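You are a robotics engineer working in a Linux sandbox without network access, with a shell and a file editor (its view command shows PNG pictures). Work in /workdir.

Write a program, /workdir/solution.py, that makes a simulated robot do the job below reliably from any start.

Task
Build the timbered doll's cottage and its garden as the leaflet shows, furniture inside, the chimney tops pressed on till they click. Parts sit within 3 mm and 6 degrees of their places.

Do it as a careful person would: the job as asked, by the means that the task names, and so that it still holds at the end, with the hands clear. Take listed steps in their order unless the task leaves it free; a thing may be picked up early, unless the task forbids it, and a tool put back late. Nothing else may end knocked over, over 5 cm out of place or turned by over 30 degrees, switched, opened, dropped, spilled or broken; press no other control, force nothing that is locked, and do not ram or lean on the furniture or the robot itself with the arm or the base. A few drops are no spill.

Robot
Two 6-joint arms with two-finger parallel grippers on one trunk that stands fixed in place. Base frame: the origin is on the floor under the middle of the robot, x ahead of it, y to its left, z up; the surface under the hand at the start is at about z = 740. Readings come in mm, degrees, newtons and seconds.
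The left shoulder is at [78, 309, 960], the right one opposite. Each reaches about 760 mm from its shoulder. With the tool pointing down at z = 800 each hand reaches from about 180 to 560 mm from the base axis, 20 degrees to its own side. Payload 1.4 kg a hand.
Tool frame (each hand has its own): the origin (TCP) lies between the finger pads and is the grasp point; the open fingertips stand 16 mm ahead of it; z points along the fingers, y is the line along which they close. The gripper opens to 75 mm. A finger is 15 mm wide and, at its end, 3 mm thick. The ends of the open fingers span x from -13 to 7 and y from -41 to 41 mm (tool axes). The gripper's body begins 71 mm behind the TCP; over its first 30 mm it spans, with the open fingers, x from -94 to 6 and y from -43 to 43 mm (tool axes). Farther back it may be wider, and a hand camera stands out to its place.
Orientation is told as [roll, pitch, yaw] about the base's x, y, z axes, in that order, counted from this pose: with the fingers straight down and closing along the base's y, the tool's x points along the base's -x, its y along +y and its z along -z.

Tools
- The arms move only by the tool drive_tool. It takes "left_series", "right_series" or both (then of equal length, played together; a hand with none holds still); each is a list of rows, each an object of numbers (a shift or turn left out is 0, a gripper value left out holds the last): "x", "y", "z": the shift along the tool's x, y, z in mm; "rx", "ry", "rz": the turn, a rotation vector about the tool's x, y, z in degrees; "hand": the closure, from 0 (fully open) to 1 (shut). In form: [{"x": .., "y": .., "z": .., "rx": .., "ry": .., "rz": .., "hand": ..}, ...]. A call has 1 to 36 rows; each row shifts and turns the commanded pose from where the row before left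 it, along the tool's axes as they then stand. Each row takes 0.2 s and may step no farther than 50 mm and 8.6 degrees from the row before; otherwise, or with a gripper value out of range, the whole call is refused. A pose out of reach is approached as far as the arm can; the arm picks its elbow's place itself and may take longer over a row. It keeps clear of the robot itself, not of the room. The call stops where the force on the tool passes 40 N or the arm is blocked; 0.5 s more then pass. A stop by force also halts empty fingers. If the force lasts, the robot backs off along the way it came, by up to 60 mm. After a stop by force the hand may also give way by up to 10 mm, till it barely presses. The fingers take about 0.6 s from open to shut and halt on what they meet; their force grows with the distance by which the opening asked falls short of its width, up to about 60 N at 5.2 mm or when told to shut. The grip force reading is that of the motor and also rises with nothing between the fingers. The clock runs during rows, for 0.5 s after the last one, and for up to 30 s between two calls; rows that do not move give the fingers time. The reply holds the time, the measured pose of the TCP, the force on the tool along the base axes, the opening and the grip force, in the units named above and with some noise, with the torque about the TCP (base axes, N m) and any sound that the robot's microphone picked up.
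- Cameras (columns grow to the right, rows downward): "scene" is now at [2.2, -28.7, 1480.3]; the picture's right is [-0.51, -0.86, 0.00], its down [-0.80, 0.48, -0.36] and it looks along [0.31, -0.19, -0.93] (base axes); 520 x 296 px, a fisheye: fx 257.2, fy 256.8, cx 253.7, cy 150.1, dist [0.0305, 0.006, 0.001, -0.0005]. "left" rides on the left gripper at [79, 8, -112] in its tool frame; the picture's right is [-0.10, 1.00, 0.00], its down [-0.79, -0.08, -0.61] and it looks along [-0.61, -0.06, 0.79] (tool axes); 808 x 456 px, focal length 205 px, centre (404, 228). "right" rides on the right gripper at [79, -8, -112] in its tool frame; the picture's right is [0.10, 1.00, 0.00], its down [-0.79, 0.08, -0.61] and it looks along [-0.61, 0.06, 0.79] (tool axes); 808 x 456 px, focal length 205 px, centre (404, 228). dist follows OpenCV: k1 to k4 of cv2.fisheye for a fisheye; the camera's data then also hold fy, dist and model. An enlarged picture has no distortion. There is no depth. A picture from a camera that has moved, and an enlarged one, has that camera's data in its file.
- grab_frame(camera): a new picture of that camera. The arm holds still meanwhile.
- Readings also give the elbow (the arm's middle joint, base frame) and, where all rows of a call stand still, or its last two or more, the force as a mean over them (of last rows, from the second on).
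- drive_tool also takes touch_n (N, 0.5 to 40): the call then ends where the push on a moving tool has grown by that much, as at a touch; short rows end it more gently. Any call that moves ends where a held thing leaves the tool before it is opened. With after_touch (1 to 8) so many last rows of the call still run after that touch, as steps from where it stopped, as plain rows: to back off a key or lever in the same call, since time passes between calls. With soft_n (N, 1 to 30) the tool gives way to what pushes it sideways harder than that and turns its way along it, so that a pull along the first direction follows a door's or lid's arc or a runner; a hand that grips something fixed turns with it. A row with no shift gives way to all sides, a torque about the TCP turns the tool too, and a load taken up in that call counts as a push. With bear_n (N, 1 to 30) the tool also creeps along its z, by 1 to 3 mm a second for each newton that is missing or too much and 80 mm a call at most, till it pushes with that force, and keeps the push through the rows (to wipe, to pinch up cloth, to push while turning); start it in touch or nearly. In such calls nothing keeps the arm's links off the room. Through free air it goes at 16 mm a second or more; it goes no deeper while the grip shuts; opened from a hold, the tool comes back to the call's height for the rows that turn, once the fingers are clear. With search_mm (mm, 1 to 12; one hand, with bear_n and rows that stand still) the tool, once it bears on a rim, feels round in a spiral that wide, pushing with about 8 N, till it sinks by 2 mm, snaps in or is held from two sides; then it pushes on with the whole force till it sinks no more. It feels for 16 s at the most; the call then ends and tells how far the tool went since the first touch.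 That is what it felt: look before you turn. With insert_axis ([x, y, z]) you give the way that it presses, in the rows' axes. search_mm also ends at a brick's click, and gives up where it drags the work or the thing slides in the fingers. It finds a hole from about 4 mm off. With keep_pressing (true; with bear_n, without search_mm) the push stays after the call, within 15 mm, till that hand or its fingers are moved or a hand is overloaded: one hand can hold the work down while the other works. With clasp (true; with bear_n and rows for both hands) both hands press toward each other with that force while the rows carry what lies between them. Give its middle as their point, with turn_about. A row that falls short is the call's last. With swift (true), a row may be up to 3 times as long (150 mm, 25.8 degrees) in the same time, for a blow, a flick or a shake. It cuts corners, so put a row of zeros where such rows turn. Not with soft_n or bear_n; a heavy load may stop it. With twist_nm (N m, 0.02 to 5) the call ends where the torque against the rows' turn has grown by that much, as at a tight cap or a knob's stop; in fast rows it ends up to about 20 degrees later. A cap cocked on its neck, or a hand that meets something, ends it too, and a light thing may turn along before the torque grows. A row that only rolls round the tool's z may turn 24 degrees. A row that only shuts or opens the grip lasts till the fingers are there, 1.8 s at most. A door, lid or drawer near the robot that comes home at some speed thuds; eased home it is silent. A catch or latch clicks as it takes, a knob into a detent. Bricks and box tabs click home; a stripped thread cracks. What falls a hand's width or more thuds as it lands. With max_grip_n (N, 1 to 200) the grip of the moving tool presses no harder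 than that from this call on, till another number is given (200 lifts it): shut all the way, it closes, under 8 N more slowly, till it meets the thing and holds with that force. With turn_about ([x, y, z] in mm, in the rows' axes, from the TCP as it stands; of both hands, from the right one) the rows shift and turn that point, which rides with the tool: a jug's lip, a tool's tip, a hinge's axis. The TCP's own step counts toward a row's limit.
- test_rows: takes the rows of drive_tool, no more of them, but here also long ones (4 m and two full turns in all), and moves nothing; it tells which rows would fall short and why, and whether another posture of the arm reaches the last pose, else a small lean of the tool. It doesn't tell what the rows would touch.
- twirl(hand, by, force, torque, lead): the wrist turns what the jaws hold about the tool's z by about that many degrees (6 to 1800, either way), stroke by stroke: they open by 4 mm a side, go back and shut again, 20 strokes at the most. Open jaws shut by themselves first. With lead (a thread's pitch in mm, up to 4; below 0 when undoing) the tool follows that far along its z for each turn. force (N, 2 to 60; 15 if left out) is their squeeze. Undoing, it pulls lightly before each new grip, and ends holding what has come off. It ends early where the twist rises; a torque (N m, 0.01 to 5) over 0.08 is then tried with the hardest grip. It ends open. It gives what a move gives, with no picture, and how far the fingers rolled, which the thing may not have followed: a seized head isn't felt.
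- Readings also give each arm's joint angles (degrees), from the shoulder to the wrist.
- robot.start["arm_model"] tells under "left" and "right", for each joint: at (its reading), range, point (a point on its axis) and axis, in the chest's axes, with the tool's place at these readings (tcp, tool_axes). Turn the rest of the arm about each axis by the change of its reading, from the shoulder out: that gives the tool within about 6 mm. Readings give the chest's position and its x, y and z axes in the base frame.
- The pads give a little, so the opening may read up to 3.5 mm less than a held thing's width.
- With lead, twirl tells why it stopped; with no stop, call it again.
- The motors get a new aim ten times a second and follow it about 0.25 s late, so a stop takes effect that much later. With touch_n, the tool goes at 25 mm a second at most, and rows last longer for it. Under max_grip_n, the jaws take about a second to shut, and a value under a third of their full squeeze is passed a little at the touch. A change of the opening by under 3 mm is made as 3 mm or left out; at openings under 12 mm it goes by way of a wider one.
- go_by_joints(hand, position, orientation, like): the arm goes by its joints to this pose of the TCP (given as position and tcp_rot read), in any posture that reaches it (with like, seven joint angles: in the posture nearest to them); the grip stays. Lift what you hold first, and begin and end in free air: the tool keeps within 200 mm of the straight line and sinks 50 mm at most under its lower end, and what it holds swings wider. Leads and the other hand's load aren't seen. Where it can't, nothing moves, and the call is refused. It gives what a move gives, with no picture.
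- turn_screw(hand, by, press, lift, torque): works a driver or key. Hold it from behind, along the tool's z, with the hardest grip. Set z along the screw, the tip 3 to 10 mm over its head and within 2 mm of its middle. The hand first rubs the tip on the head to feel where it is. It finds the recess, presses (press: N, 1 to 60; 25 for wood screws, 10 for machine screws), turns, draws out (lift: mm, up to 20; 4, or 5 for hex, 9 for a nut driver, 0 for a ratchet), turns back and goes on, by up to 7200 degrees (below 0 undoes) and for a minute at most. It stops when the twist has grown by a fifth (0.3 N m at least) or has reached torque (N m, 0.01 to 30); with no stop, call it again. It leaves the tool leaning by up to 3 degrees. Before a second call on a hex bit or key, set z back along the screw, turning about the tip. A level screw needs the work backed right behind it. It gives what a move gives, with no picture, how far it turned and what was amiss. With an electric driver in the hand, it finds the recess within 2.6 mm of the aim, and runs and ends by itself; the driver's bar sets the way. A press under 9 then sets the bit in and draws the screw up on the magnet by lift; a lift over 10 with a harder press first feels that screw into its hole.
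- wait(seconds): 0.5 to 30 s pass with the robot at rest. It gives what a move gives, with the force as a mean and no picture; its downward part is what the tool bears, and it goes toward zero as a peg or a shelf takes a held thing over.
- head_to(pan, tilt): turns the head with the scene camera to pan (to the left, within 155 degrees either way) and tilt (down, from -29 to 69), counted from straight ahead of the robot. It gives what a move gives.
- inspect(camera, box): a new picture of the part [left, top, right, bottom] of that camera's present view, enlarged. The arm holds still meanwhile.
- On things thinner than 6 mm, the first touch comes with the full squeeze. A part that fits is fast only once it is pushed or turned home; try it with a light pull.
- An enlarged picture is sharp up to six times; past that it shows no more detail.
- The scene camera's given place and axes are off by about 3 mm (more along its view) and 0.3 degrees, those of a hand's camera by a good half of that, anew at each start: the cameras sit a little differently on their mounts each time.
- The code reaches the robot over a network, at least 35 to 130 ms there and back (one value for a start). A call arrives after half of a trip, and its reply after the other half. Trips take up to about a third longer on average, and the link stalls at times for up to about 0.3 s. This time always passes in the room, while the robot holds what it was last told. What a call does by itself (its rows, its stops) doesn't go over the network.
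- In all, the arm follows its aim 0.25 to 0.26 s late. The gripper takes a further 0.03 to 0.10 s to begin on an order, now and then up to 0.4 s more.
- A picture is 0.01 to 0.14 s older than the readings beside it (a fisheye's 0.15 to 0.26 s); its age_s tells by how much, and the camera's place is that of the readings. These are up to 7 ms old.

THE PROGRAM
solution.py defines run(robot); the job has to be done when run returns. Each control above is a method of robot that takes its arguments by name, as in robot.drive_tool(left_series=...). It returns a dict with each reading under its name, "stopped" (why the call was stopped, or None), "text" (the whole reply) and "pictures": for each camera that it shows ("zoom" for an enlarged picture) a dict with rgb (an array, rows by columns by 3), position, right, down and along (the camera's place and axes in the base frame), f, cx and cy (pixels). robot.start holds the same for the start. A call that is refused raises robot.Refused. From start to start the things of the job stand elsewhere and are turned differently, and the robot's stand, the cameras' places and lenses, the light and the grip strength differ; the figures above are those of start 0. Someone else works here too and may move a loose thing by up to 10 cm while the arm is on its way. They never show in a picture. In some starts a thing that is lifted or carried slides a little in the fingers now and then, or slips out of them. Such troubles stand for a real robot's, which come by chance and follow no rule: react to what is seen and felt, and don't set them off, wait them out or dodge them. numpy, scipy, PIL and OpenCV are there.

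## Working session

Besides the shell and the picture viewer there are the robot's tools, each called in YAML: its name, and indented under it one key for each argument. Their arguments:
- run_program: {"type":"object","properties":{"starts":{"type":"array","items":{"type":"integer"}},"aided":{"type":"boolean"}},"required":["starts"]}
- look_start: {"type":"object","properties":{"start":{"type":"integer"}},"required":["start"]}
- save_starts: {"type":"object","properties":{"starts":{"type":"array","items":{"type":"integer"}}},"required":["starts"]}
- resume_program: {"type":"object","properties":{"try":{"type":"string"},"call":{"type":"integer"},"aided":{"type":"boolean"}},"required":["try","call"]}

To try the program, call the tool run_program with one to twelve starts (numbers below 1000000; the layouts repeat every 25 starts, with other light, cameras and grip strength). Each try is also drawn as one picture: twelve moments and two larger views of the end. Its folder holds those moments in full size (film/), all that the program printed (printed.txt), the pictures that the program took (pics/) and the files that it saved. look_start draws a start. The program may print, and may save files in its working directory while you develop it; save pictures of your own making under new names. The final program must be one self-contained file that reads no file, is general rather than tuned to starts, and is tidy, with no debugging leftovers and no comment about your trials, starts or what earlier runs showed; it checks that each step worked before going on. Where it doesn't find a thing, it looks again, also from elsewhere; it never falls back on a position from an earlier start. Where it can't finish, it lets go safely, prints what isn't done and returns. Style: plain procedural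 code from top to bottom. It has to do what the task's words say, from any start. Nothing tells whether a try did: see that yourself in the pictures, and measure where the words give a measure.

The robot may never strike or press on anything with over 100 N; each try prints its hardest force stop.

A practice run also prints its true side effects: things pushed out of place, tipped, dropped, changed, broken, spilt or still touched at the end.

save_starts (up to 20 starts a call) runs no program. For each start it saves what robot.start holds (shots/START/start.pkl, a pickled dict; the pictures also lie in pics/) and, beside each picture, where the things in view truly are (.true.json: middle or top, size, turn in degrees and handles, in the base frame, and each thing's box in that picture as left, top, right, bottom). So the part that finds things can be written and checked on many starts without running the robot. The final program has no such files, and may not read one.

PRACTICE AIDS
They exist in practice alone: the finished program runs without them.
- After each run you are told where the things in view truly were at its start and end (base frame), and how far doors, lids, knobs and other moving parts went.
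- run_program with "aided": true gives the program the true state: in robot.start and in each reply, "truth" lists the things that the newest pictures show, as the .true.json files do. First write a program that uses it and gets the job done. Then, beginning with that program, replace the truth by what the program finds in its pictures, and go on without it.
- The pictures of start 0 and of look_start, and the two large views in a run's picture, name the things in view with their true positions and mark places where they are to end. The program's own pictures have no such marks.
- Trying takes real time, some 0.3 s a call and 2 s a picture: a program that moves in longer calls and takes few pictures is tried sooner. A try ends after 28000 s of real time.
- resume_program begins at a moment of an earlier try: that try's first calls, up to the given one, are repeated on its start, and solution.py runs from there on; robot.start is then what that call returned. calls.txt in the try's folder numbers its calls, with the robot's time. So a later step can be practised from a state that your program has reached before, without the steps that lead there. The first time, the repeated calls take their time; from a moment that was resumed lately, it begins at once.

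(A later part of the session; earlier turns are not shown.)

```bash
cd /workdir && cat src/c_see.py src/d_arm.py src/e_plan.py
```

```text
# ---------------------------------------------------------------------------
# Pictures: projecting shapes into them and fitting poses to their edges
# ---------------------------------------------------------------------------

BLOOM = 0.22  # pixels by which a bright face seems to spread into a black one


def camera_pose(picture):
    R = np.column_stack([picture["right"], picture["down"], picture["along"]])
    u, _, vt = np.linalg.svd(R)
    return pose(picture["position"], u @ vt)


def make_view(picture, T):
    """A picture without distortion, with the pose of its camera."""
    image = np.asarray(picture["rgb"], np.float32)
    return {"image": cv2.GaussianBlur(image, (0, 0), 0.7), "T": T, "f": float(picture["f"]),
            "centre": np.array([picture["cx"], picture["cy"]], float) - 0.5,
            "size": np.array(image.shape[1::-1]), "gain": np.ones(3)}


def project(view, points):
    """Pixels and depths of points."""
    local = apply(inverse(view["T"]), points)
    depth = np.maximum(local[..., 2], 1e-3)
    return view["centre"] + view["f"] * local[..., :2] / depth[..., None], local[..., 2]


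def rays(view, pixels):
    """Directions through pixels, scaled to unit depth."""
    local = np.c_[(pixels - view["centre"]) / view["f"], np.ones(len(pixels))]
    return local @ view["T"][:3, :3].T


def sample(view, pixels):
    flat = pixels.reshape(-1, 2).astype(np.float32)
    rows = -(-len(flat) // 1000)
    grid = np.resize(flat, (rows, 1000, 2))
    got = cv2.remap(view["image"], grid, None, cv2.INTER_LINEAR, borderMode=cv2.BORDER_REPLICATE)
    return got.reshape(-1, 3)[:len(flat)].reshape(pixels.shape[:-1] + (3,))


def light_on(up):
    """How bright a face is whose normal points so far up."""
    return 0.56 + 0.44 * np.clip(up, -0.5, 1)


def cast(bodies, origin, directions):
    """What rays meet first: its depth, its colour as lit, and its normal."""
    n = len(directions)
    depth, facing = np.full(n, np.inf), np.tile(Z, (n, 1))
    colour = np.tile(np.array(TABLE, float), (n, 1))
    for form, T in bodies:
        o = apply(inverse(T), origin)
        d = directions @ T[:3, :3]
        per = (1 / np.where(np.abs(d) < 1e-9, 1e-9, d)).astype(np.float32)
        a, b = (form["low"].min(0) - o) * per, (form["high"].max(0) - o) * per
        near = np.flatnonzero(np.maximum(np.minimum(a, b).max(1), 0) <= np.maximum(a, b).min(1))
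        enter, leave = 0.0, np.inf
        for k in range(3):
            a = (form["low"][:, k] - o[k]).astype(np.float32) * per[near, k, None]
            b = (form["high"][:, k] - o[k]).astype(np.float32) * per[near, k, None]
            enter, leave = np.maximum(enter, np.minimum(a, b)), np.minimum(leave, np.maximum(a, b))
        ray, part = np.nonzero(enter <= leave)
        if not len(ray):
            continue
        ray = near[ray]
        normals = form["planes"][part, :, :3]
        rate = np.einsum("ijk,ik->ij", normals, d[ray])
        rate[np.abs(rate) < 1e-9] = 1e-9
        t = -(form["planes"][..., :3] @ o + form["planes"][..., 3])[part] / rate
        entering = np.where(rate < 0, t, -np.inf)
        face, first = entering.argmax(1), entering.max(1)
        hit = np.flatnonzero((first <= np.where(rate > 0, t, np.inf).min(1)) & (first > 0) & (first < depth[ray]))
        hit = hit[np.argsort(-first[hit])]
        depth[ray[hit]], colour[ray[hit]] = first[hit], form["colours"][part[hit]]
        facing[ray[hit]] = normals[hit, face[hit]] @ T[:3, :3].T
    return depth, colour * light_on(facing[:, 2:]), facing


def visible_edges(view, bodies, wanted, pitch=5.0, most=900):
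    """Points on the edges of the wanted bodies that should show, with the colours on both sides."""
    origin = view["T"][:3, 3]
    found = []
    for index in wanted:
        form, T = bodies[index]
        facing = np.einsum("ijk,ik->ij", form["sides"], apply(inverse(T), origin) - form["at"]) > 0
        pixel, depth = project(view, apply(T, form["at"]))
        keep = np.where(form["smooth"], facing[:, 0] != facing[:, 1], facing.any(1))
        keep &= (depth > 20) & (pixel > 4).all(1) & (pixel < view["size"] - 5).all(1)
        keep = np.flatnonzero(keep)
        run = project(view, apply(T, form["at"][keep] + 0.1 * form["along"][keep]))[0] - pixel[keep]
        share = np.linalg.norm(run, axis=1) * 10 * form["length"][keep] / pitch
        share *= min(1, 2 * most / (np.minimum(share, 1).sum() + 1))
        chosen = form["lot"][keep] < share
        keep, run = keep[chosen], unit(run[chosen])
        found.append((np.full(len(keep), index), keep, form["at"][keep], pixel[keep], depth[keep],
                      np.c_[-run[:, 1], run[:, 0]]))
    body, number, at, pixel, depth, normal = (np.concatenate(column) for column in zip(*found))
    n = len(body)
    met, colour, _ = cast(bodies, origin, rays(view, np.r_[pixel, pixel - normal, pixel + normal]))
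    before, after = colour[n:2 * n], colour[2 * n:]
    masked = (before[:, 0] < 0) | (after[:, 0] < 0)
    keep = (met[:n] > depth - 0.15) & (np.linalg.norm(after - before, axis=1) > 14) & ~masked
    return {"body": body[keep], "number": number[keep], "at": at[keep], "normal": normal[keep],
            "before": before[keep], "after": after[keep]}


def edge_points(edges, bodies):
    points = np.zeros_like(edges["at"])
    for index in np.unique(edges["body"]):
        mine = edges["body"] == index
        points[mine] = apply(bodies[index][1], edges["at"][mine])
    return points


def edge_response(view, edges, pixel, reach):
    """How much the picture looks like each edge, at whole pixels along its normal."""
    steps = np.arange(-reach - 2, reach + 3)
    profile = sample(view, pixel[:, None] + steps[None, :, None] * edges["normal"][:, None]) / view["gain"]
    step = edges["after"] - edges["before"]
    size = np.linalg.norm(step, axis=1)[:, None]
    slope = profile[:, 3:-1] - profile[:, 1:-3]
    along = np.einsum("ijk,ik->ij", slope, unit(step))
    agree = np.clip(along / (np.linalg.norm(slope, axis=2) + 1), 0, 1)
    miss = (colour_distance(profile[:, :-4], edges["before"][:, None])
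            + colour_distance(profile[:, 4:], edges["after"][:, None]))
    strength = np.clip(along, 0, None) / (0.25 * size + 8)
    return along, agree ** 2 * strength / (1 + strength) * 2 / (1 + miss)


def colour_distance(seen, expected):
    """A squared distance that forgives shade more than hue."""
    ratio = np.log((np.maximum(seen, 0) + 20) / (np.maximum(expected, 0) + 20))
    shade = ratio.mean(-1, keepdims=True)
    return (shade[..., 0] / 0.55) ** 2 + ((ratio - shade) ** 2).sum(-1) / 0.22 ** 2


def edge_matches(view, edges, pixel, reach):
    """For each edge point the three best places along its normal, and their quality."""
    along, quality = edge_response(view, edges, pixel, reach + 1)
    left, middle, right = along[:, :-2], along[:, 1:-1], along[:, 2:]
    quality = np.where((middle >= left) & (middle > right), quality[:, 1:-1], 0)
    offset = np.arange(-reach, reach + 1) + 0.5 * (left - right) / np.minimum(left - 2 * middle + right, -1e-6)
    light = edges["after"].sum(1), edges["before"].sum(1)
    offset += BLOOM * ((light[0] - light[1]) / (light[0] + light[1]))[:, None]
    best = np.argsort(-quality, axis=1)[:, :3]
    return np.take_along_axis(offset, best, 1), np.take_along_axis(quality, best, 1)


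def edge_gradient(view, points, normal):
    """How far an edge point moves along its normal in the picture, per millimetre in space."""
    local = apply(inverse(view["T"]), points)
    g = np.c_[normal, -(normal * local[:, :2]).sum(1) / local[:, 2]] * (view["f"] / local[:, 2:])
    return g @ view["T"][:3, :3].T


def pick_matches(offset, quality, moved, sigma):
    """The residual and weight of the match that best suits the present fit."""
    residual = offset - moved[:, None]
    weight = np.where(quality > 0.12, quality, 0) / (1 + (residual / sigma) ** 2) ** 2
    best = weight.argmax(1)[:, None]
    return np.take_along_axis(residual, best, 1)[:, 0], np.take_along_axis(weight, best, 1)[:, 0]


def spread(mm, degrees):
    """The covariance of a pose from its standard deviations."""
    return np.diag(np.r_[np.broadcast_to(mm, 3), np.radians(np.broadcast_to(degrees, 3))] ** 2.0)


def best_shift(view, edges, pixel, reach):
    """The shift of all edge points in the picture that most of them agree with."""
    quality = edge_response(view, edges, pixel, reach)[1]
    grid = np.mgrid[-reach:reach + 1, -reach:reach + 1].reshape(2, -1).T
    grid = grid[np.linalg.norm(grid, axis=1) <= reach]
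    heading = np.round(np.arctan2(edges["normal"][:, 1], edges["normal"][:, 0]) * 12 / np.pi).astype(int) % 24
    votes = np.zeros(len(grid))
    for h in np.unique(heading):
        mine = heading == h
        at = grid @ unit(edges["normal"][mine].mean(0))
        votes += np.interp(at, np.arange(-reach, reach + 1), quality[mine].sum(0)) / mine.sum() ** 0.25
    return grid[votes.argmax()]


def view_slack(view, point):
    """How far what one view tells of a pose may be off, however sharp it is: most of all along its line of sight."""
    sight = point - view["T"][:3, 3]
    slack = spread(0.15, 0.2)
    slack[:3, :3] += np.outer(sight, sight) * 0.005 ** 2
    return slack


def fit(views, bodies, wanted, T, cov, camera=False, reaches=(5, 3, 2), search=0, most=900):
    """Refines the pose T, of the wanted bodies or of the camera, so that their edges meet those seen.

    Returns the pose, its covariance and the share of the edges that were found.
    """
    prior, information = T, np.linalg.inv(cov)
    bodies, views = list(bodies), list(views)
    for stage, reach in enumerate(([search] if search else []) + list(reaches)):
        if camera:
            views = [dict(view, T=T) for view in views]
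        else:
            for index in wanted:
                bodies[index] = (bodies[index][0], T)
        groups = []
        for view in views:
            edges = visible_edges(view, bodies, wanted, 3.0, most)
            if len(edges["at"]) < 6:
                continue
            points = edge_points(edges, bodies)
            pixel = project(view, points)[0]
            g = edge_gradient(view, points, edges["normal"])
            J = np.c_[g, np.cross(points - T[:3, 3], g)] * (-1 if camera else 1)
            slack = view_slack(view, T[:3, 3]) * (len(views) > 1)
            if search and stage == 0:
                offset = edges["normal"] @ best_shift(view, edges, pixel, reach)
                groups.append((J, np.tile(offset[:, None], 3), np.full((len(J), 3), 0.2), slack))
            else:
                groups.append((J, *edge_matches(view, edges, pixel, reach), slack))
        if not groups:
            return prior, cov, 0.0
        away, twists = twist_between(prior, T), np.zeros((len(groups), 6))
        for sigma in np.geomspace(reach * 0.9, max(0.7, reach * 0.3), 6):
            told, met = [], []
            for (J, offset, quality, slack), own in zip(groups, twists):
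                residual, weight = pick_matches(offset, quality, J @ own, sigma)
                weighted = J.T * weight / (1.5 * max(1.0, sigma)) ** 2
                damping = np.linalg.inv(np.eye(6) + weighted @ J @ slack)
                told.append((damping @ weighted @ J, damping @ weighted @ (residual + J @ own), slack))
                met.append((weight > 0.08) & (np.abs(residual) < 1.2))
            normal_matrix = information + sum(A for A, _, _ in told)
            twist = np.linalg.solve(normal_matrix, sum(b for _, b, _ in told) - information @ away)
            twists = [twist + slack @ (b - A @ twist) for A, b, slack in told]
        T = nudged(T, twist)
    return T, np.linalg.inv(normal_matrix), float(np.concatenate(met).mean())
# ---------------------------------------------------------------------------
# Arms: kinematics, and learning how the true hand differs from its readings
# ---------------------------------------------------------------------------

HANDS = ("left", "right")
JOINTS = [0, 1, 3, 4, 5, 6]
STRAIGHT_ELBOW = 22.0
# Unknowns of an arm: shift and tilt of its foot, and per joint its offset, sag and backlash,
# and the shift and turn of its camera on the mount.
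FOOT, OFFSET, SAG, BACKLASH, MOUNT = (slice(k, k + 6) for k in range(0, 30, 6))
ARM_DOUBT = np.r_[[12.0] * 3, [0.012] * 3, [2.0] * 6, 0.01, 0.15, 0.15, 0.5, 0.5, 0.01,
                  0.12, 0.04, 0.04, 0.04, 0.1, 0.1, [1.7] * 3, [0.003] * 3]
MODEL_NOISE = spread(0.3, 0.07)


def read_pose(reply, hand):
    R = Rotation.from_euler("xyz", reply[hand + "_tcp_rot"], degrees=True).as_matrix()
    return pose(reply[hand + "_position"], R @ DOWN)


def make_arm(start, hand):
    model = start["arm_model"][hand]
    chest = np.array([0.0, 0.0, np.round(start["chest position"][2])])
    u, _, vt = np.linalg.svd(np.array(model["tool_axes"]).T)
    arm = {"hand": hand, "at": np.array(model["at"])[JOINTS], "range": np.array(model["range"])[JOINTS],
           "points": np.array(model["point"])[JOINTS] + chest, "axes": unit(np.array(model["axis"])[JOINTS]),
           "tool": pose(model["tcp"] + chest, u @ vt)}
    arm.update(q=arm["at"].copy(), aim=arm["tool"], lean=np.zeros(6), kit=np.eye(4), held=None,
               width=start[hand + "_gripper_width"], errors=np.zeros(30), doubt=np.diag(ARM_DOUBT ** 2),
               mount=inverse(arm["tool"]) @ camera_pose(start["pictures"][hand]), bias=np.zeros(6),
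               lens=dict(make_view(start["pictures"][hand], None), image=None))
    square = np.array([0, 0, 90, 90, 90, 0.0])
    arm["tool"], arm["points"], arm["axes"] = chain(arm, square)
    arm["at"] = square
    return arm


def chain(arm, q):
    """The tool's pose and the joints' points and axes at the angles q, as the robot reckons them."""
    R, t = np.eye(3), np.zeros(3)
    points, axes = np.zeros((6, 3)), np.zeros((6, 3))
    for i, angle in enumerate(np.radians(q - arm["at"])):
        points[i], axes[i] = R @ arm["points"][i] + t, R @ arm["axes"][i]
        R = R @ rodrigues(arm["axes"][i] * angle)
        t = points[i] - R @ arm["points"][i]
    return pose(t, R) @ arm["tool"], points, axes


def jacobian(point, points, axes):
    """The twist at a point per degree of each joint."""
    return np.radians(np.vstack([np.cross(axes, point - points).T, axes.T]))


def solve_joints(arm, T):
    """Joint angles for reckoned tool poses, elbow up, and how far the poses lie out of reach."""
    P, A = arm["points"], arm["axes"]
    whole = T @ inverse(arm["tool"])
    R = whole[..., :3, :3]
    wrist = R @ [P[5, 0], P[5, 1], P[4, 2]] + whole[..., :3, 3] - P[0]
    azimuth = np.arctan2(wrist[..., 1], wrist[..., 0])
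    c, s = np.cos(azimuth)[..., None], np.sin(azimuth)[..., None]
    radial, across = c * R[..., 0, :] + s * R[..., 1, :], c * R[..., 1, :] - s * R[..., 0, :]
    pitch, swing = np.arctan2(radial[..., 2], R[..., 2, 2]), -np.arcsin(np.clip(across[..., 2], -1, 1))
    roll = np.arctan2(across[..., 0], across[..., 1])
    drop = P[3, 2] - P[4, 2]
    out = np.hypot(wrist[..., 0], wrist[..., 1]) + P[0, 0] + drop * np.sin(pitch) - P[1, 0]
    up = wrist[..., 2] + P[0, 2] + drop * np.cos(pitch) - P[1, 2]
    upper, fore = np.linalg.norm(P[2] - P[1]), np.linalg.norm(P[3] - P[2])
    span = np.hypot(out, up)
    bend = np.arccos(np.clip((span ** 2 - upper ** 2 - fore ** 2) / (2 * upper * fore), -1, 1))
    shoulder = np.arctan2(out, up) - np.arctan2(fore * np.sin(bend), upper + fore * np.cos(bend))
    elbow = bend - np.arctan2(P[3, 0] - P[2, 0], P[3, 2] - P[2, 2])
    change = [azimuth * A[0, 2], shoulder, elbow, pitch - shoulder - elbow, swing * A[4, 0], roll * A[5, 2]]
    return arm["at"] + np.degrees(np.stack(change, -1)), span - upper - fore


def foot_of(arm, errors):
    return arm["kit"] @ turned(pose(errors[FOOT][:3]), rodrigues(errors[FOOT][3:]), arm["points"][0])


def true_chain(arm, q, lean, errors=None):
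    """The tool's true pose in the kit's frame, with the joints' points, axes and loads."""
    errors = arm["errors"] if errors is None else errors
    T, P, A = chain(arm, q)
    weights = ((1, 12, P[1:3].mean(0)), (2, 10, P[2:4].mean(0)), (3, 6, P[4]), (5, 8, P[5] + 40 * T[:3, 2]))
    load = sum(newtons / 1000 * (np.cross(centre - P, -Z) * A).sum(1) * (np.arange(6) <= link)
               for link, newtons, centre in weights)
    T, P, A = chain(arm, q + errors[OFFSET] + errors[SAG] * load - errors[BACKLASH] * lean)
    foot = foot_of(arm, errors)
    return foot @ T, apply(foot, P), A @ foot[:3, :3].T, load


def mount_of(arm, errors=None):
    return nudged(arm["mount"], (arm["errors"] if errors is None else errors)[MOUNT])


def camera_model(arm, q, errors):
    """The hand camera's true pose, and its derivative by the arm's unknowns."""
    T, P, A, load = true_chain(arm, q, arm["lean"], errors)
    camera = T @ mount_of(arm, errors)
    J = jacobian(camera[:3, 3], P, A)
    K, R, O = arm["kit"][:3, :3], T[:3, :3], np.zeros((3, 3))
    foot = np.block([[K, np.cross(K.T, camera[:3, 3] - P[0]).T], [O, K]])
    return camera, np.hstack([foot, J, J * load, -J * arm["lean"], np.block([[R, O], [O, R]])])


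def learn_arm(arm, q, camera, cov):
    """A Kalman step: the camera was seen to be there at the angles q."""
    errors = arm["errors"]
    for _ in range(3):
        expected, H = camera_model(arm, q, errors)
        gain = arm["doubt"] @ H.T @ np.linalg.inv(H @ arm["doubt"] @ H.T + cov)
        errors = arm["errors"] + gain @ (twist_between(expected, camera) + H @ (errors - arm["errors"]))
    arm["errors"], arm["doubt"] = errors, arm["doubt"] - gain @ H @ arm["doubt"]


def rough_joints(arm, goals):
    """The readings at which the tool is near true poses, and a cost that is infinite out of reach."""
    q, beyond = solve_joints(arm, inverse(foot_of(arm, arm["errors"])) @ goals)
    q = q - arm["errors"][OFFSET]
    room = np.minimum(q - arm["range"][:, 0], arm["range"][:, 1] - q)
    room[..., 2] = np.minimum(room[..., 2], q[..., 2] - STRAIGHT_ELBOW)
    room[..., 4] -= 8
    cost = (np.clip(1 - (room - 6) / 16, 0, None) ** 2).sum(-1)
    return q, np.where((room.min(-1) > 6) & (beyond < 0), cost, np.inf)


def joints_for(arm, goal):
    """The readings at which the tool truly is at goal."""
    q = rough_joints(arm, goal)[0]
    return q - arm["errors"][SAG] * true_chain(arm, q, np.zeros(6))[3]


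def tool_of(arm):
    return true_chain(arm, arm["q"], arm["lean"])[0]


def note_joints(arm, q):
    arm["lean"] = np.clip(arm["lean"] + np.where(np.abs(q - arm["q"]) > 0.04, q - arm["q"], 0) / 0.15, -1, 1)
    arm["q"] = q


def read_joints(arm, reply):
    """The joint angles that best agree with all readings of a reply."""
    q = np.array(reply[arm["hand"] + "_joint angles"])[JOINTS]
    T, P, A = chain(arm, q)
    weight = np.r_[[1 / 0.12] * 3, [1 / 0.0012] * 3]
    J = np.vstack([jacobian(T[:3, 3], P, A) * weight[:, None], np.eye(6) / 0.05])
    miss = np.r_[twist_between(T, read_pose(reply, arm["hand"])) * weight, np.zeros(6)]
    return q + np.linalg.lstsq(J, miss, rcond=None)[0]


def rows_through(start, poses):
    """Rows of drive_tool that take the commanded pose from start through the poses."""
    rows = []
    for goal in poses:
        distance, angle = gap(start, goal)
        count = int(max(distance / 48, angle / 8.4)) + 1
        twist = twist_between(start, goal) / count
        for _ in range(count):
            local = np.r_[twist[:3] @ start[:3, :3], np.degrees(twist[3:] @ start[:3, :3])]
            rows.append(dict(zip(("x", "y", "z", "rx", "ry", "rz"), local.tolist())))
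            start = nudged(start, twist)
    return rows


# ---------------------------------------------------------------------------
# Planning: clearances, paths and grips
# ---------------------------------------------------------------------------

TRAVEL_ROOM = 14.0  # what a travelling arm keeps clear, as it trails its command
LEVERS = np.radians([700, 700, 480, 300, 230, 170.0])  # millimetres per degree of each joint, at the most


def other_hand(hand):
    return HANDS[1 - HANDS.index(hand)]


def link_poses(T, points, axes):
    ends = [points[1], points[2], points[3], apply(T, WRIST)]
    along = [unit(b - a) for a, b in zip(ends, ends[1:])]
    return [pose(a, np.column_stack([np.cross(axes[2], z), axes[2], z])) for a, z in zip(ends, along)]


def finger_poses(T, width):
    return [T @ pose((0, side * max(width, 0) / 2, 0)) for side in (-1, 1)]


def arm_bodies(arm, q=None):
    T, P, A, _ = true_chain(arm, arm["q"] if q is None else q, arm["lean"])
    return ([(PALM_MASK, T)] + list(zip(FINGER_MASKS, finger_poses(T, arm["width"])))
            + list(zip(LINK_MASKS, link_poses(T, P, A))))


def part_pose(job, part):
    return tool_of(job["arms"][part["hand"]]) @ part["in hand"] if part["hand"] else part["T"]


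def goal_of(job, part):
    """Where a part belongs, given how the part that takes it has come to sit."""
    if part["kind"] not in BEARERS:
        return part["goal"]
    bearer = bearer_of(job, part)
    nominal = min(variants(KINDS[bearer["kind"]], bearer["goal"]), key=lambda T: gap(T, bearer["T"])[1])
    return bearer["T"] @ inverse(nominal) @ part["goal"]


def bearer_of(job, part):
    return next((other for other in job["parts"] if other["kind"] == BEARERS.get(part["kind"])), None)


def part_bodies(job, without=()):
    return [(KINDS[part["kind"]]["shape"], part_pose(job, part)) for part in job["parts"]
            if (part["hand"] or part["T"] is not None) and not any(part is other for other in without)]


def obstacles(bodies):
    """The planes and bounding boxes of all solids of bodies, in the kit's frame."""
    planes, low, high = [], [], []
    for form, T in bodies:
        planes.append(form["planes"] @ inverse(T))
        middle, half = apply(T, (form["low"] + form["high"]) / 2), (form["high"] - form["low"]) / 2 @ np.abs(T[:3, :3].T)
        low.append(middle - half)
        high.append(middle + half)
    return np.concatenate(planes), np.concatenate(low), np.concatenate(high)


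def surroundings(job, hand, without=(), other_arm=True):
    """What an arm and its load have to keep clear of."""
    arm = job["arms"][hand]
    return obstacles(FIXED + [(ROOM, np.eye(4)), (TRUNK, arm["kit"])] + part_bodies(job, [arm["held"], *without])
                     + arm_bodies(job["arms"][other_hand(hand)]) * other_arm)


def clearance(around, points, limit):
    """The least distance from points to the obstacles, up to limit; negative inside of them."""
    planes, low, high = around
    near = np.flatnonzero((low < points.max(0) + limit).all(1) & (high > points.min(0) - limit).all(1))
    apart = 0.0
    for k in range(3):
        apart = apart + np.maximum(np.maximum(low[near, k] - points[:, k, None], points[:, k, None] - high[near, k]), 0) ** 2
    i, j = np.nonzero(apart < limit ** 2)
    if not len(i):
        return limit
    distance = (np.einsum("ijk,ik->ij", planes[near[j], :, :3], points[i]) + planes[near[j], :, 3]).max(1)
    return min(limit, np.where(apart[i, j] > 0, np.maximum(distance, np.sqrt(apart[i, j])), distance).min())


def finger_points(T, width):
    points = FINGER_SKIN + [0, width / 2, 0]
    return apply(T, np.r_[points, points * [1, -1, 1]])


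def arm_clearance(arm, around, q, width, limit, load=None):
    """How clear the arm is at the angles q; its palm and links are given some room of their own."""
    T, P, A, _ = true_chain(arm, q, np.zeros(6))
    least = clearance(around, finger_points(T, width), limit)
    if load is not None:
        least = clearance(around, apply(T, load), max(least, 0.1)) if least > 0 else least
    for points in [apply(T, PALM_SKIN)] + [apply(L, link) for L, link in zip(link_poses(T, P, A), LINK_SKINS)]:
        if least > 0:
            least = min(least, clearance(around, points, least + 5) - 5)
    return least


def load_of(arm):
    part = arm["held"]
    return apply(part["in hand"], KINDS[part["kind"]]["skin"]) if part else None


def way_is_clear(room_at, a, b):
    """Walks from the angles a to b in steps that the clearance found allows."""
    length, done = np.linalg.norm((b - a) * LEVERS) + 1e-6, 0.0
    while done < 1:
        room = room_at(a + (b - a) * done)
        if room < 0:
            return False
        done += (room + 7) / length
    return True


def plan_path(job, hand, goal):
    """Joint angles to pass on the way to goal, or None."""
    arm, around = job["arms"][hand], surroundings(job, hand)
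    start, load = arm["q"], load_of(arm)
    ends = [min(TRAVEL_ROOM, arm_clearance(arm, around, q, arm["width"], TRAVEL_ROOM, load) - 1) for q in (start, goal)]

    def room_at(q):
        needed = min(end + 0.25 * np.linalg.norm((q - at) * LEVERS) for end, at in zip(ends, (start, goal)))
        return arm_clearance(arm, around, q, arm["width"], 36, load) - min(needed, TRAVEL_ROOM)

    if ends[1] < 0:
        return None
    if way_is_clear(room_at, start, goal):
        return [goal]
    low, high = arm["range"][:, 0] + 8, arm["range"][:, 1] - 8
    low[2], low[4], high[4] = STRAIGHT_ELBOW + 8, 20, 160
    trees = [[(start, [])], [(goal, [])]]
    for attempt in range(400):
        mine, theirs = trees[attempt % 2], trees[1 - attempt % 2]
        q, trail = mine[job["dice"].integers(len(mine))]
        lift = np.array([0, -1.0, 0.3, 0.7, 0, 0]) * job["dice"].uniform(4, 30)
        new = np.clip(q + lift + job["dice"].normal(0, min(2 + attempt / 4, 22), 6), low, high)
        if room_at(new) < 0 or not way_is_clear(room_at, q, new):
            continue
        mine.append((new, trail + [q]))
        for there, rest in sorted(theirs, key=lambda node: np.linalg.norm((node[0] - new) * LEVERS))[:2]:
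            if way_is_clear(room_at, new, there):
                path = trail + [q, new, there] + rest[::-1]
                return (path[::-1] if attempt % 2 else path)[1:]
    return None
```

```bash
cd /workdir && cat src/e_route.py src/f_move.py
```

```text
# ---------------------------------------------------------------------------
# Grips, and routes from where a part is to where it belongs
# ---------------------------------------------------------------------------

GROUND_CORNER, GROUND_SIZE = np.array([-400, -650]), np.array([600, 1300])  # of the height map, in cells of 1 mm
MARGINS, MARGIN_COSTS = (1, 2, 4, 7), np.array([np.inf, 3.0, 1.2, 0.4, 0.0])
LEANS = (0, -3, 3, -6, 6, -9, 9, -12, 12, -15, 15, -18, 18)  # of the pads, where the arm cannot reach otherwise
BACK_OFF = 35.0
TABLE_COST, HANDOVER_COST = 6.0, 8.0


def ground_under(bodies, ground):
    """A height map with bodies added."""
    ground = ground.copy()
    for form, T in bodies:
        corners = apply(T, form["points"])[:, :2] - GROUND_CORNER
        (x0, y0), (x1, y1) = np.clip([corners.min(0), corners.max(0) + 1], 0, GROUND_SIZE).astype(int)
        spots = np.mgrid[x0:x1, y0:y1, :1].reshape(3, -1).T + np.r_[GROUND_CORNER + 0.5, 0]
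        tops = 1e5 * (1 - cast([(form, T)], 1e5 * Z, spots - 1e5 * Z)[0])
        ground[x0:x1, y0:y1] = np.maximum(ground[x0:x1, y0:y1], tops.reshape(x1 - x0, y1 - y0))
    return ground


def ground_of(job, without=()):
    if "ground" not in job:
        job["ground"] = ground_under(FIXED + [(LEAFLET, np.eye(4))], np.full(GROUND_SIZE, TABLE_Z, np.float32))
        job["ground"][:max(0, int(job["arms"]["left"]["kit"][0, 3] + PLATFORM[0] - GROUND_CORNER[0]))] = PLATFORM[1]
    return ground_under(part_bodies(job, list(without) + [part for part in job["parts"] if part["hand"]]), job["ground"])


def cells_of(points):
    """Where points lie in a flattened height map."""
    x, y = (np.clip(points[..., k] - GROUND_CORNER[k], 0, GROUND_SIZE[k] - 1).astype(np.int32) for k in (0, 1))
    return x * np.int32(GROUND_SIZE[1]) + y


def widened(ground):
    """The height map grown by each of the margins."""
    return [cv2.dilate(ground, cv2.getStructuringElement(cv2.MORPH_ELLIPSE, (2 * r + 1, 2 * r + 1))).ravel() + 0.7 * r - 0.4
            for r in MARGINS]


def spread_out(poses, points):
    """Points, alike or each pose's own, as all the poses place them."""
    poses = poses.astype(np.float32)
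    return points.astype(np.float32) @ np.swapaxes(poses[..., :3, :3], -1, -2) + poses[..., None, :3, 3]


def hand_distance(points, width, slack):
    """How far points in the tool's frame are from a hand that closes to width from slack a side wider."""
    x, y, z = points[..., 0], np.abs(points[..., 1]) - width / 2, points[..., 2]
    heights, rears, thicks = np.array(FINGER)[::-1].T
    finger = np.maximum.reduce([z - 16, x - FINGER_FRONT, 0.7 * (np.interp(z, heights, rears) - x),
                                y - slack - np.interp(z, heights, thicks), 5 * (0.9 - y)])
    palm = np.maximum.reduce([z + 56, np.abs(points[..., 1]) - 50, -102 - x, x - 108, np.minimum(x - 12, z + 96)])
    return np.minimum(finger, palm)


def grips_of(kind):
    """All ways to take a kind of part: the tool's poses in its frame, the widths, the costs and the pads' middles."""
    if "grips" in kind:
        return kind["grips"]
    planes, grips, dice = kind["shape"]["planes"], [], np.random.default_rng(0)
    heights, rears, _ = np.array(FINGER)[::-1].T
    for rank, (axis, bounds) in enumerate(kind["faces"]):
        normal, extent = np.eye(3)[axis], np.ptp(bounds, axis=1)
        width, narrow = extent[axis], np.delete(extent, axis).min() < 14
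        ticks = [[b.mean()] if k == axis else np.arange(b[0] + 0.75, b[1], 1.5) for k, b in enumerate(bounds)]
        face = np.stack(np.meshgrid(*ticks), -1).reshape(-1, 3)
        for side in (1, -1):
            surface = face + side * normal * (width / 2 - 0.2)
            face = face[(surface @ planes[..., :3].transpose(0, 2, 1) + planes[:, None, :, 3]).max(2).min(0) < 0.8]
        pitch = np.clip(extent / 8, 3, 12)
        spots = np.unique(np.round((face - bounds.mean(1)) / pitch), axis=0) * pitch + bounds.mean(1)
        for angle in range(0, 360, 10):
            for side in (1, -1):
                z = turn(normal, angle) @ np.roll(normal, 1)
                R = np.column_stack([np.cross(side * normal, z), side * normal, z])
                tips = np.concatenate([spots - ahead * z for ahead in ((9, 12, 14.5) if narrow else (9,))])
                x, _, depth = np.moveaxis((face - tips[:, None]) @ R, -1, 0)
                inset = np.minimum.reduce([16 - depth, depth + 17, FINGER_FRONT - x, 0.7 * (x - np.interp(depth, heights, rears))])
                weight = np.clip(inset / 4, 0, 1)
                keep = (weight.sum(1) > 1) & (depth.min(1) > -45)
                weight, tips, swallowed = weight[keep], tips[keep], -depth[keep].min(1)
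                area = weight.sum(1)
                pad = weight @ face / area[:, None]
                span = weight @ (face ** 2).sum(1) / area - (pad ** 2).sum(1)
                cost = (12 / (span + 1) + 8 / (area + 1) + np.linalg.norm((pad - kind["middle"])[:, :2], axis=1) / 18
                        + np.maximum(0, swallowed - 5) / 40)
                G = np.tile(pose(R=R), (len(tips), 1, 1))
                G[:, :3, 3] = tips
                room = hand_distance((kind["skin"] - tips[:, None]) @ R, width, 6).min(1, initial=9)
                cost = cost + np.clip((3 - room) / 1.5, 0, None) ** 2
                keep = np.flatnonzero((room > 0.9) & (cost < 14))
                keep = keep[np.argsort(cost[keep] + dice.random(len(keep)))[:7 if z[2] > 0.2 else 12 if rank else 45]]
                grips.append((G[keep], np.full(len(keep), width), cost[keep], pad[keep]))
    kind["grips"] = dict(zip(("G", "width", "cost", "pad"), (np.concatenate(column) for column in zip(*grips))))
    return kind["grips"]


def variants(kind, T):
    """The poses that put a part where T does."""
    return np.array([T @ flat_pose(0, 0, 0, angle) for angle in kind["turns"] or range(0, 360, 15)])


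def leaned(tools, pads, degrees):
    """Tool poses turned about the pads, so that the line they close along is out of level."""
    R = Rotation.from_rotvec(unit(np.cross(tools[:, :3, 1], Z)) * np.radians(degrees)).as_matrix()
    tools = tools.copy()
    tools[:, :3, :3], tools[:, :3, 3] = R @ tools[:, :3, :3], pads + np.einsum("ijk,ik->ij", R, tools[:, :3, 3] - pads)
    return tools


def reach_costs(arm, tools, rise):
    """What speaks against tool poses for the arm itself, which also has to rise and back off from them."""
    cost = np.full(len(tools), np.inf)
    k = np.flatnonzero((tools[:, 2, 2] < 0.2) & (np.abs(tools[:, 2, 1]) < 0.55) & ((tools[:, 2] @ HAND_CORNERS.T).min(1) > TABLE_Z))
    cost[k] = (np.arccos(np.clip(-tools[k, 2, 2], -1, 1)) / 0.9) ** 2 + 4 * tools[k, 2, 1] ** 2
    for before, after in ((0, 0), (rise, 0), (0, -BACK_OFF)):
        cost[k] += rough_joints(arm, pose(before * Z) @ tools[k] @ pose(after * Z))[1] / 3
        k = k[np.isfinite(cost[k])]
    return cost


def room_costs(tools, widths, grounds):
    """What speaks against tool poses in a height map's surroundings."""
    level = np.zeros(len(tools), int)
    k = np.arange(len(tools))
    for points, least in ((PALM_SWEEP, len(MARGINS)), (FINGER_SWEEP, 1)):
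        local = points if least > 1 else points + np.sign(points[:, 1:2]) * widths[k, None, None] / 2 * Y
        placed = spread_out(tools[k], local)
        cells, level[:] = cells_of(placed), 0
        level[k] = least - 1 + sum((placed[..., 2] > ground[cells]).all(1) for ground in grounds[least - 1:])
        k = np.flatnonzero(level >= least)
    return MARGIN_COSTS[level]


def stances(arm, grips, poses, rise, grounds=None, leans=(0,)):
    """For each grip the least cost of holding a part at one of the poses, which pose that is, and the lean."""
    tools = (poses[None] @ grips["G"][:, None]).reshape(-1, 4, 4)
    pads = spread_out(poses, grips["pad"]).transpose(1, 0, 2).reshape(-1, 3)
    widths, cost, lean = np.repeat(grips["width"], len(poses)), np.full(len(tools), np.inf), np.zeros(len(tools))
    for degrees in leans:
        k = np.flatnonzero(np.isinf(cost) & (tools[:, 2, 2] < 0.2) & (np.abs(tools[:, 2, 1]) < (0.1 if degrees else 1)))
        if len(k):
            tried = leaned(tools[k], pads[k], degrees)
            cost[k], lean[k] = reach_costs(arm, tried, rise) + (degrees != 0) * (2 + abs(degrees) / 4), degrees
            tools[k] = np.where(np.isfinite(cost[k])[:, None, None], tried, tools[k])
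    if grounds is not None:
        k = np.flatnonzero(np.isfinite(cost))
        for some in np.array_split(k, len(k) // 500 + 1):
            cost[some] += room_costs(tools[some], widths[some], grounds)
    which = cost.reshape(-1, len(poses)).argmin(1)
    best = np.arange(len(which)) * len(poses) + which
    return {"cost": cost[best], "T": poses[which], "lean": lean[best], "tool": tools[best]}


def goal_stances(job, part, arm, grips, grounds):
    """Stances at a part's goal. A panel may be let go part way down its grooves, or leaning in their mouths."""
    kind, depth, best = KINDS[part["kind"]], part["depth"], None
    ways = [(depth, LEANS[:1], 0), (25, LEANS[:1], 1.5), (8, LEANS[1:], 1.5)][:3 if depth > 25 else 1]
    for sunk, leans, extra in ways:
        if best is None or (best["cost"] + grips["cost"]).min() > extra + 2:
            way = stances(arm, grips, variants(kind, shifted(goal_of(job, part), (depth - sunk) * Z)), sunk + 16, grounds, leans)
            way.update(cost=way["cost"] + extra, sunk=np.full(len(way["cost"]), sunk))
            if best is not None:
                kept = best["cost"] <= way["cost"]
                for name in way:
                    way[name][kept] = best[name][kept]
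            best = way
    return best


def resting_places(job, kind, ground):
    """Free places on the mat where a part can be put down in between."""
    rests = [rest for rest in rests_of(kind, 0.25) if rest[2, 3] + kind["middle"] @ rest[2, :3] > 4]
    if not rests:
        return np.zeros((0, 4, 4))
    dice, count = job["dice"], 1500
    middle = (job["arms"]["left"]["kit"] @ [380, 0, 0, 1])[:2]
    spots = dice.uniform((MAT_BOX[0], middle[1] - 330), (MAT_BOX[1], middle[1] + 330), (count, 2))
    poses = np.array([flat_pose(*spot, 0, dice.uniform(0, 360)) @ rests[dice.integers(len(rests))] for spot in spots])
    cells = cells_of(spread_out(poses, kind["skin"][::1 + len(kind["skin"]) // 300]))
    off_mat = np.uint8(np.abs(ground) > 0.5)
    room = cv2.distanceTransform(1 - off_mat, cv2.DIST_L2, 3).ravel()[cells].min(1)
    order = np.argsort(np.linalg.norm(spots - middle, axis=1) / 12 - np.minimum(room, 30) + dice.uniform(0, 12, count))
    return poses[order[room[order] > 6][:70]]


def handover_costs(kind, grips):
    """For each pair of grips, what speaks against two hands having them at once, and the part's turn between them."""
    turns = np.array([flat_pose(0, 0, 0, angle) for angle in kind["turns"] or (0, 90, 180, 270)])
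    between = np.linalg.inv(grips["G"])[:, None, None] @ turns[None, None] @ grips["G"][None, :, None]
    room = np.full(between.shape[:3], -1.0)
    a, b, c = np.nonzero(between[..., 2, 2] < 0.5)
    for some in np.array_split(np.arange(len(a)), len(a) // 2000 + 1):
        points = HAND_OUTLINE + np.sign(HAND_OUTLINE[:, 1:2]) * (grips["width"][b[some], None, None] / 2) * Y
        room[a[some], b[some], c[some]] = hand_distance(spread_out(between[a[some], b[some], c[some]], points),
                                                        grips["width"][a[some], None], 6).min(1)
    room = np.minimum(room, room.transpose(1, 0, 2)[..., -np.arange(len(turns))])
    cost = np.where(room > 3, np.clip((9 - room) / 4, 0, None) ** 2, np.inf)
    return cost.min(2), turns[cost.argmin(2)]


def meeting_pose(job, giver, given, taken):
    """A pose in the air at which a part can pass from one grip to another, or None."""
    arms = job["arms"][giver], job["arms"][other_hand(giver)]
    poses = np.tile(np.eye(4), (4000, 1, 1))
    poses[:, :3, :3] = Rotation.from_quat(job["dice"].normal(size=(len(poses), 4))).as_matrix()
    poses[:, :3, 3] = apply(arms[0]["kit"], job["dice"].uniform((330, -120, 930), (480, 120, 1050), (len(poses), 3)))
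    cost = sum(rough_joints(arm, poses @ G @ pose(-back * Z))[1] / 2 + (poses @ G)[:, 2, 2] / 2
               for arm, G in zip(arms, (given, taken)) for back in (0, 60))
    for k in np.argsort(cost)[:25]:
        if np.isfinite(cost[k]):
            q = [rough_joints(arm, poses[k] @ G)[0] for arm, G in zip(arms, (given, taken))]
            arounds = [surroundings(job, arm["hand"], other_arm=False) for arm in arms]
            links = obstacles(arm_bodies(arms[0], q[0])[3:])
            if (all(arm_clearance(arm, around, angles, 30, 30) >= 25 for arm, around, angles in zip(arms, arounds, q))
                    and arm_clearance(arms[1], links, q[1], 30, 20) >= 15):
                return poses[k]
    return None


def some_of(grips, k):
    return {name: column[k] for name, column in grips.items()}


def rise_at(part, T):
    """How far a part at T has to be lifted to be well free."""
    return 12 + (part["depth"] if gap(T, part["goal"])[0] < part["depth"] + 5 else 13)


def arm_fits(job, part, hand, tool):
    """Whether the arm's links are clear with its tool there."""
    arm = job["arms"][hand]
    T, P, A, _ = true_chain(arm, joints_for(arm, tool), np.zeros(6))
    around = surroundings(job, hand, [part], other_arm=False)
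    return all(clearance(around, apply(L, link), 15) > 12 for L, link in zip(link_poses(T, P, A), LINK_SKINS))


def next_leg(job, part):
    """The best next thing to do with a part: to "take" it, or else to bring it to the "goal", "table" or other "hand"."""
    kind, arms = KINDS[part["kind"]], [job["arms"][hand] for hand in HANDS]
    ground = ground_of(job, [part])
    grounds, grips = widened(ground), grips_of(kind)

    def at_goal(grips):
        return [goal_stances(job, part, arm, grips, grounds) for arm in arms]

    if part["hand"]:
        held = {"G": inverse(part["in hand"])[None], "width": np.array([part["width"]]), "cost": np.zeros(1), "pad": part["pad"][None]}
        ends = at_goal(held)
        h = HANDS.index(part["hand"])
        if ends[h]["cost"][0] < part["expected"] + 2 and arm_fits(job, part, HANDS[h], ends[h]["tool"][0]):
            return dict(some_of(ends[h], 0), to="goal")
        grips = {name: np.concatenate([held[name], grips[name]]) for name in grips}
        start = np.full((2, len(grips["G"])), np.inf)
        start[h, 0] = 0
    else:
        picks = [stances(arm, grips, variants(kind, part["T"]), rise_at(part, part["T"]), grounds, LEANS) for arm in arms]
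        start = np.array([pick["cost"] for pick in picks]) + grips["cost"]
    ends = at_goal(grips)
    end = np.array([stance["cost"] for stance in ends])
    places, table, pair, few = [], np.zeros((0,) + end.shape), np.zeros((0, 0)), np.zeros(0, int)
    if (start + end).min() > start.min() + (end + grips["cost"]).min() + TABLE_COST or np.isinf(start + end).all():
        noise = job["dice"].exponential(1.5, end.shape[1])
        ranked = [np.argsort(cost + noise)[:np.isfinite(cost).sum()] for cost in [*start, *(end + grips["cost"])]]
        many, few = (np.unique(np.concatenate([order[:count] for order in ranked])) for count in (200, 45))
        places = resting_places(job, kind, ground)
        table = np.full((len(places),) + end.shape, np.inf)
        for m, place in enumerate(places):
            for h, arm in enumerate(arms):
                table[m, h, many] = stances(arm, some_of(grips, many), variants(kind, place)[::1 + 2 * (not kind["turns"])], 40)["cost"]
        pair, pair_turns = handover_costs(kind, some_of(grips, few))
    checked = {}
    for _ in range(150):
        to_go = end
        for _ in range(2):
            onward = to_go + grips["cost"]
            by_table = table + (table + onward).min((1, 2), keepdims=True) + TABLE_COST
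            by_hand = np.full(end.shape + (len(few),), np.inf)
            by_hand[:, few] = pair + onward[::-1, None, few] + HANDOVER_COST
            options = np.array([end, by_table.min(0, initial=np.inf), by_hand.min(2, initial=np.inf)])
            to_go = options.min(0)
        h, g = np.unravel_index((start + to_go).argmin(), end.shape)
        if np.isinf(start[h, g] + to_go[h, g]):
            break
        way = options[:, h, g].argmin()
        if way == 0:
            leg = dict(some_of(ends[h], g), to="goal")
            if not arm_fits(job, part, HANDS[h], leg["tool"]):
                end[h, g] = np.inf
                continue
        elif way == 1:
            m = by_table[:, h, g].argmin()
            if m not in checked:
                checked[m] = [stances(arm, some_of(grips, many), variants(kind, places[m]), 40, grounds) for arm in arms]
                table[m][:, many] = [stance["cost"] for stance in checked[m]]
                continue
            leg = dict(some_of(checked[m][h], np.searchsorted(many, g)), to="table")
            if not arm_fits(job, part, HANDS[h], leg["tool"]):
                table[m, h, g] = np.inf
                continue
        else:
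            a, b = np.searchsorted(few, g), by_hand[h, g].argmin()
            leg = dict(some_of(grips, few[b]), to="hand", turn=pair_turns[a, b], expected=end[1 - h, few[b]])
            leg["T"] = meeting_pose(job, HANDS[h], grips["G"][g], leg["turn"] @ leg["G"])
            if leg["T"] is None:
                pair[a, b] = np.inf
                continue
        if part["hand"]:
            return leg
        if arm_fits(job, part, HANDS[h], picks[h]["tool"][g]):
            return {**some_of(picks[h], g), **some_of(grips, g), "to": "take", "hand": HANDS[h], "then": leg,
                    "total": start[h, g] + to_go[h, g], "expected": end[h, g] if way == 0 else -np.inf}
        start[h, g] = np.inf
    return None


# ---------------------------------------------------------------------------
# Moving
# ---------------------------------------------------------------------------

STIFFNESS = np.array([80, 80, 80, 20, 10, 10.0])  # of the joints, in newton metres per radian
FULL_OPENING = 75.0


class Mishap(Exception):
    """A step did not go as planned and has to be thought over."""


def note_reply(job, reply):
    for hand, arm in job["arms"].items():
        note_joints(arm, read_joints(arm, reply))
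        arm["width"], arm["force"] = reply[hand + "_gripper_width"], np.array(reply[hand + "_force"])
    job["reply"] = reply
    job["clicks"] += "click" in reply["text"].lower()


def drive(job, hand, aims, still=1, opening=None, **options):
    """Takes the commanded pose through the aims, which are poses as the robot reckons them."""
    arm = job["arms"][hand]
    rows = rows_through(arm["aim"], aims) + [{"x": 0.0} for _ in range(still)]
    if opening is not None:
        rows[0]["hand"] = float(np.clip(1 - opening / FULL_OPENING, 0, 1))
    arm["aim"] = aims[-1] if aims else arm["aim"]
    for first in range(0, len(rows), 36):
        note_reply(job, job["robot"].drive_tool(**{hand + "_series": rows[first:first + 36]}, **options))
        DEBUG_call(job, hand, len(rows))
        if job["reply"]["stopped"]:
            arm["aim"], arm["bias"] = chain(arm, arm["q"])[0], np.zeros(6)
            raise Mishap(f"the {hand} arm was stopped: {job['reply']['stopped']}")


def set_opening(job, hand, opening, **options):
    drive(job, hand, [], opening=opening, **options)


def eased(arm, a, b, pace):
    """Aims from the angles a to b that start and end gently, at most pace millimetres apart."""
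    count = int(1.5 * max(np.linalg.norm((b - a) * LEVERS) / pace, np.abs(b - a).max() / 8)) + 1
    return [chain(arm, a + (b - a) * (3 - 2 * s) * s * s)[0] for s in np.arange(1, count + 1) / count]


def travel(job, hand, goal, opening=None):
    """Takes the arm to the angles goal through free air."""
    arm = job["arms"][hand]
    if np.abs(goal - arm["q"]).max() < 2 and opening is None:
        return
    path = plan_path(job, hand, goal)
    if path is None:
        raise Mishap(f"no clear way for the {hand} arm")
    path = [solve_joints(arm, arm["aim"])[0]] + path
    drive(job, hand, [T for a, b in zip(path, path[1:]) for T in eased(arm, a, b, 45 if arm["held"] else 70)], opening=opening)
    # The commanded pose is never told, and drifts from what the rows add up to: the readings draw it back.
    arm["aim"] = nudged(arm["aim"], 0.25 * twist_between(arm["aim"], chain(arm, arm["q"])[0]))
    arm["bias"] = np.zeros(6)


def park(job, hand):
    travel(job, hand, job["arms"][hand]["park"])


def aim_for(arm, tool, force=(0, 0, 0)):
    """The aim that holds the tool at a true pose and pushes with force, given how the arm has lately trailed."""
    aim = nudged(chain(arm, joints_for(arm, tool))[0], arm["bias"])
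    if not np.any(force):
        return aim
    q = solve_joints(arm, aim)[0]
    _, P, A = chain(arm, q)
    torque = np.cross(A, aim[:3, 3] - P) @ force / 1000
    return chain(arm, q + np.degrees(torque / STIFFNESS))[0]


def glide(job, hand, tools, **options):
    """Moves the tool through true poses."""
    drive(job, hand, [aim_for(job["arms"][hand], T) for T in tools], **options)


def line(a, b, step):
    """Poses from a to b, about step millimetres apart."""
    twist = twist_between(a, b)
    count = int(np.linalg.norm(twist[:3]) / step + np.degrees(np.linalg.norm(twist[3:])) / 6) + 1
    return [nudged(a, twist * (k + 1) / count) for k in range(count)]


def correct(arm, tool, gain=1.0):
    """Learns from how far the tool is from where it should be; returns that twist."""
    error = twist_between(tool_of(arm), tool)
    arm["bias"] = np.clip(arm["bias"] + gain * error, *np.outer((-1, 1), [22] * 3 + [0.1] * 3))
    return error


def arrive(job, hand, tool, opening=None):
    """Takes the hand through free air to a true pose, coming down on it from above."""
    arm = job["arms"][hand]
    travel(job, hand, joints_for(arm, tool) - [0, 3, 0, 0, 0, 0], opening)
    glide(job, hand, line(tool_of(arm), shifted(tool, 10 * Z), 6))
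    correct(arm, shifted(tool, 10 * Z))
    glide(job, hand, line(shifted(tool, 10 * Z), tool, 4))
    correct(arm, tool, 0.7)


def backed(tool, distance):
    return tool @ pose(-distance * Z)
```

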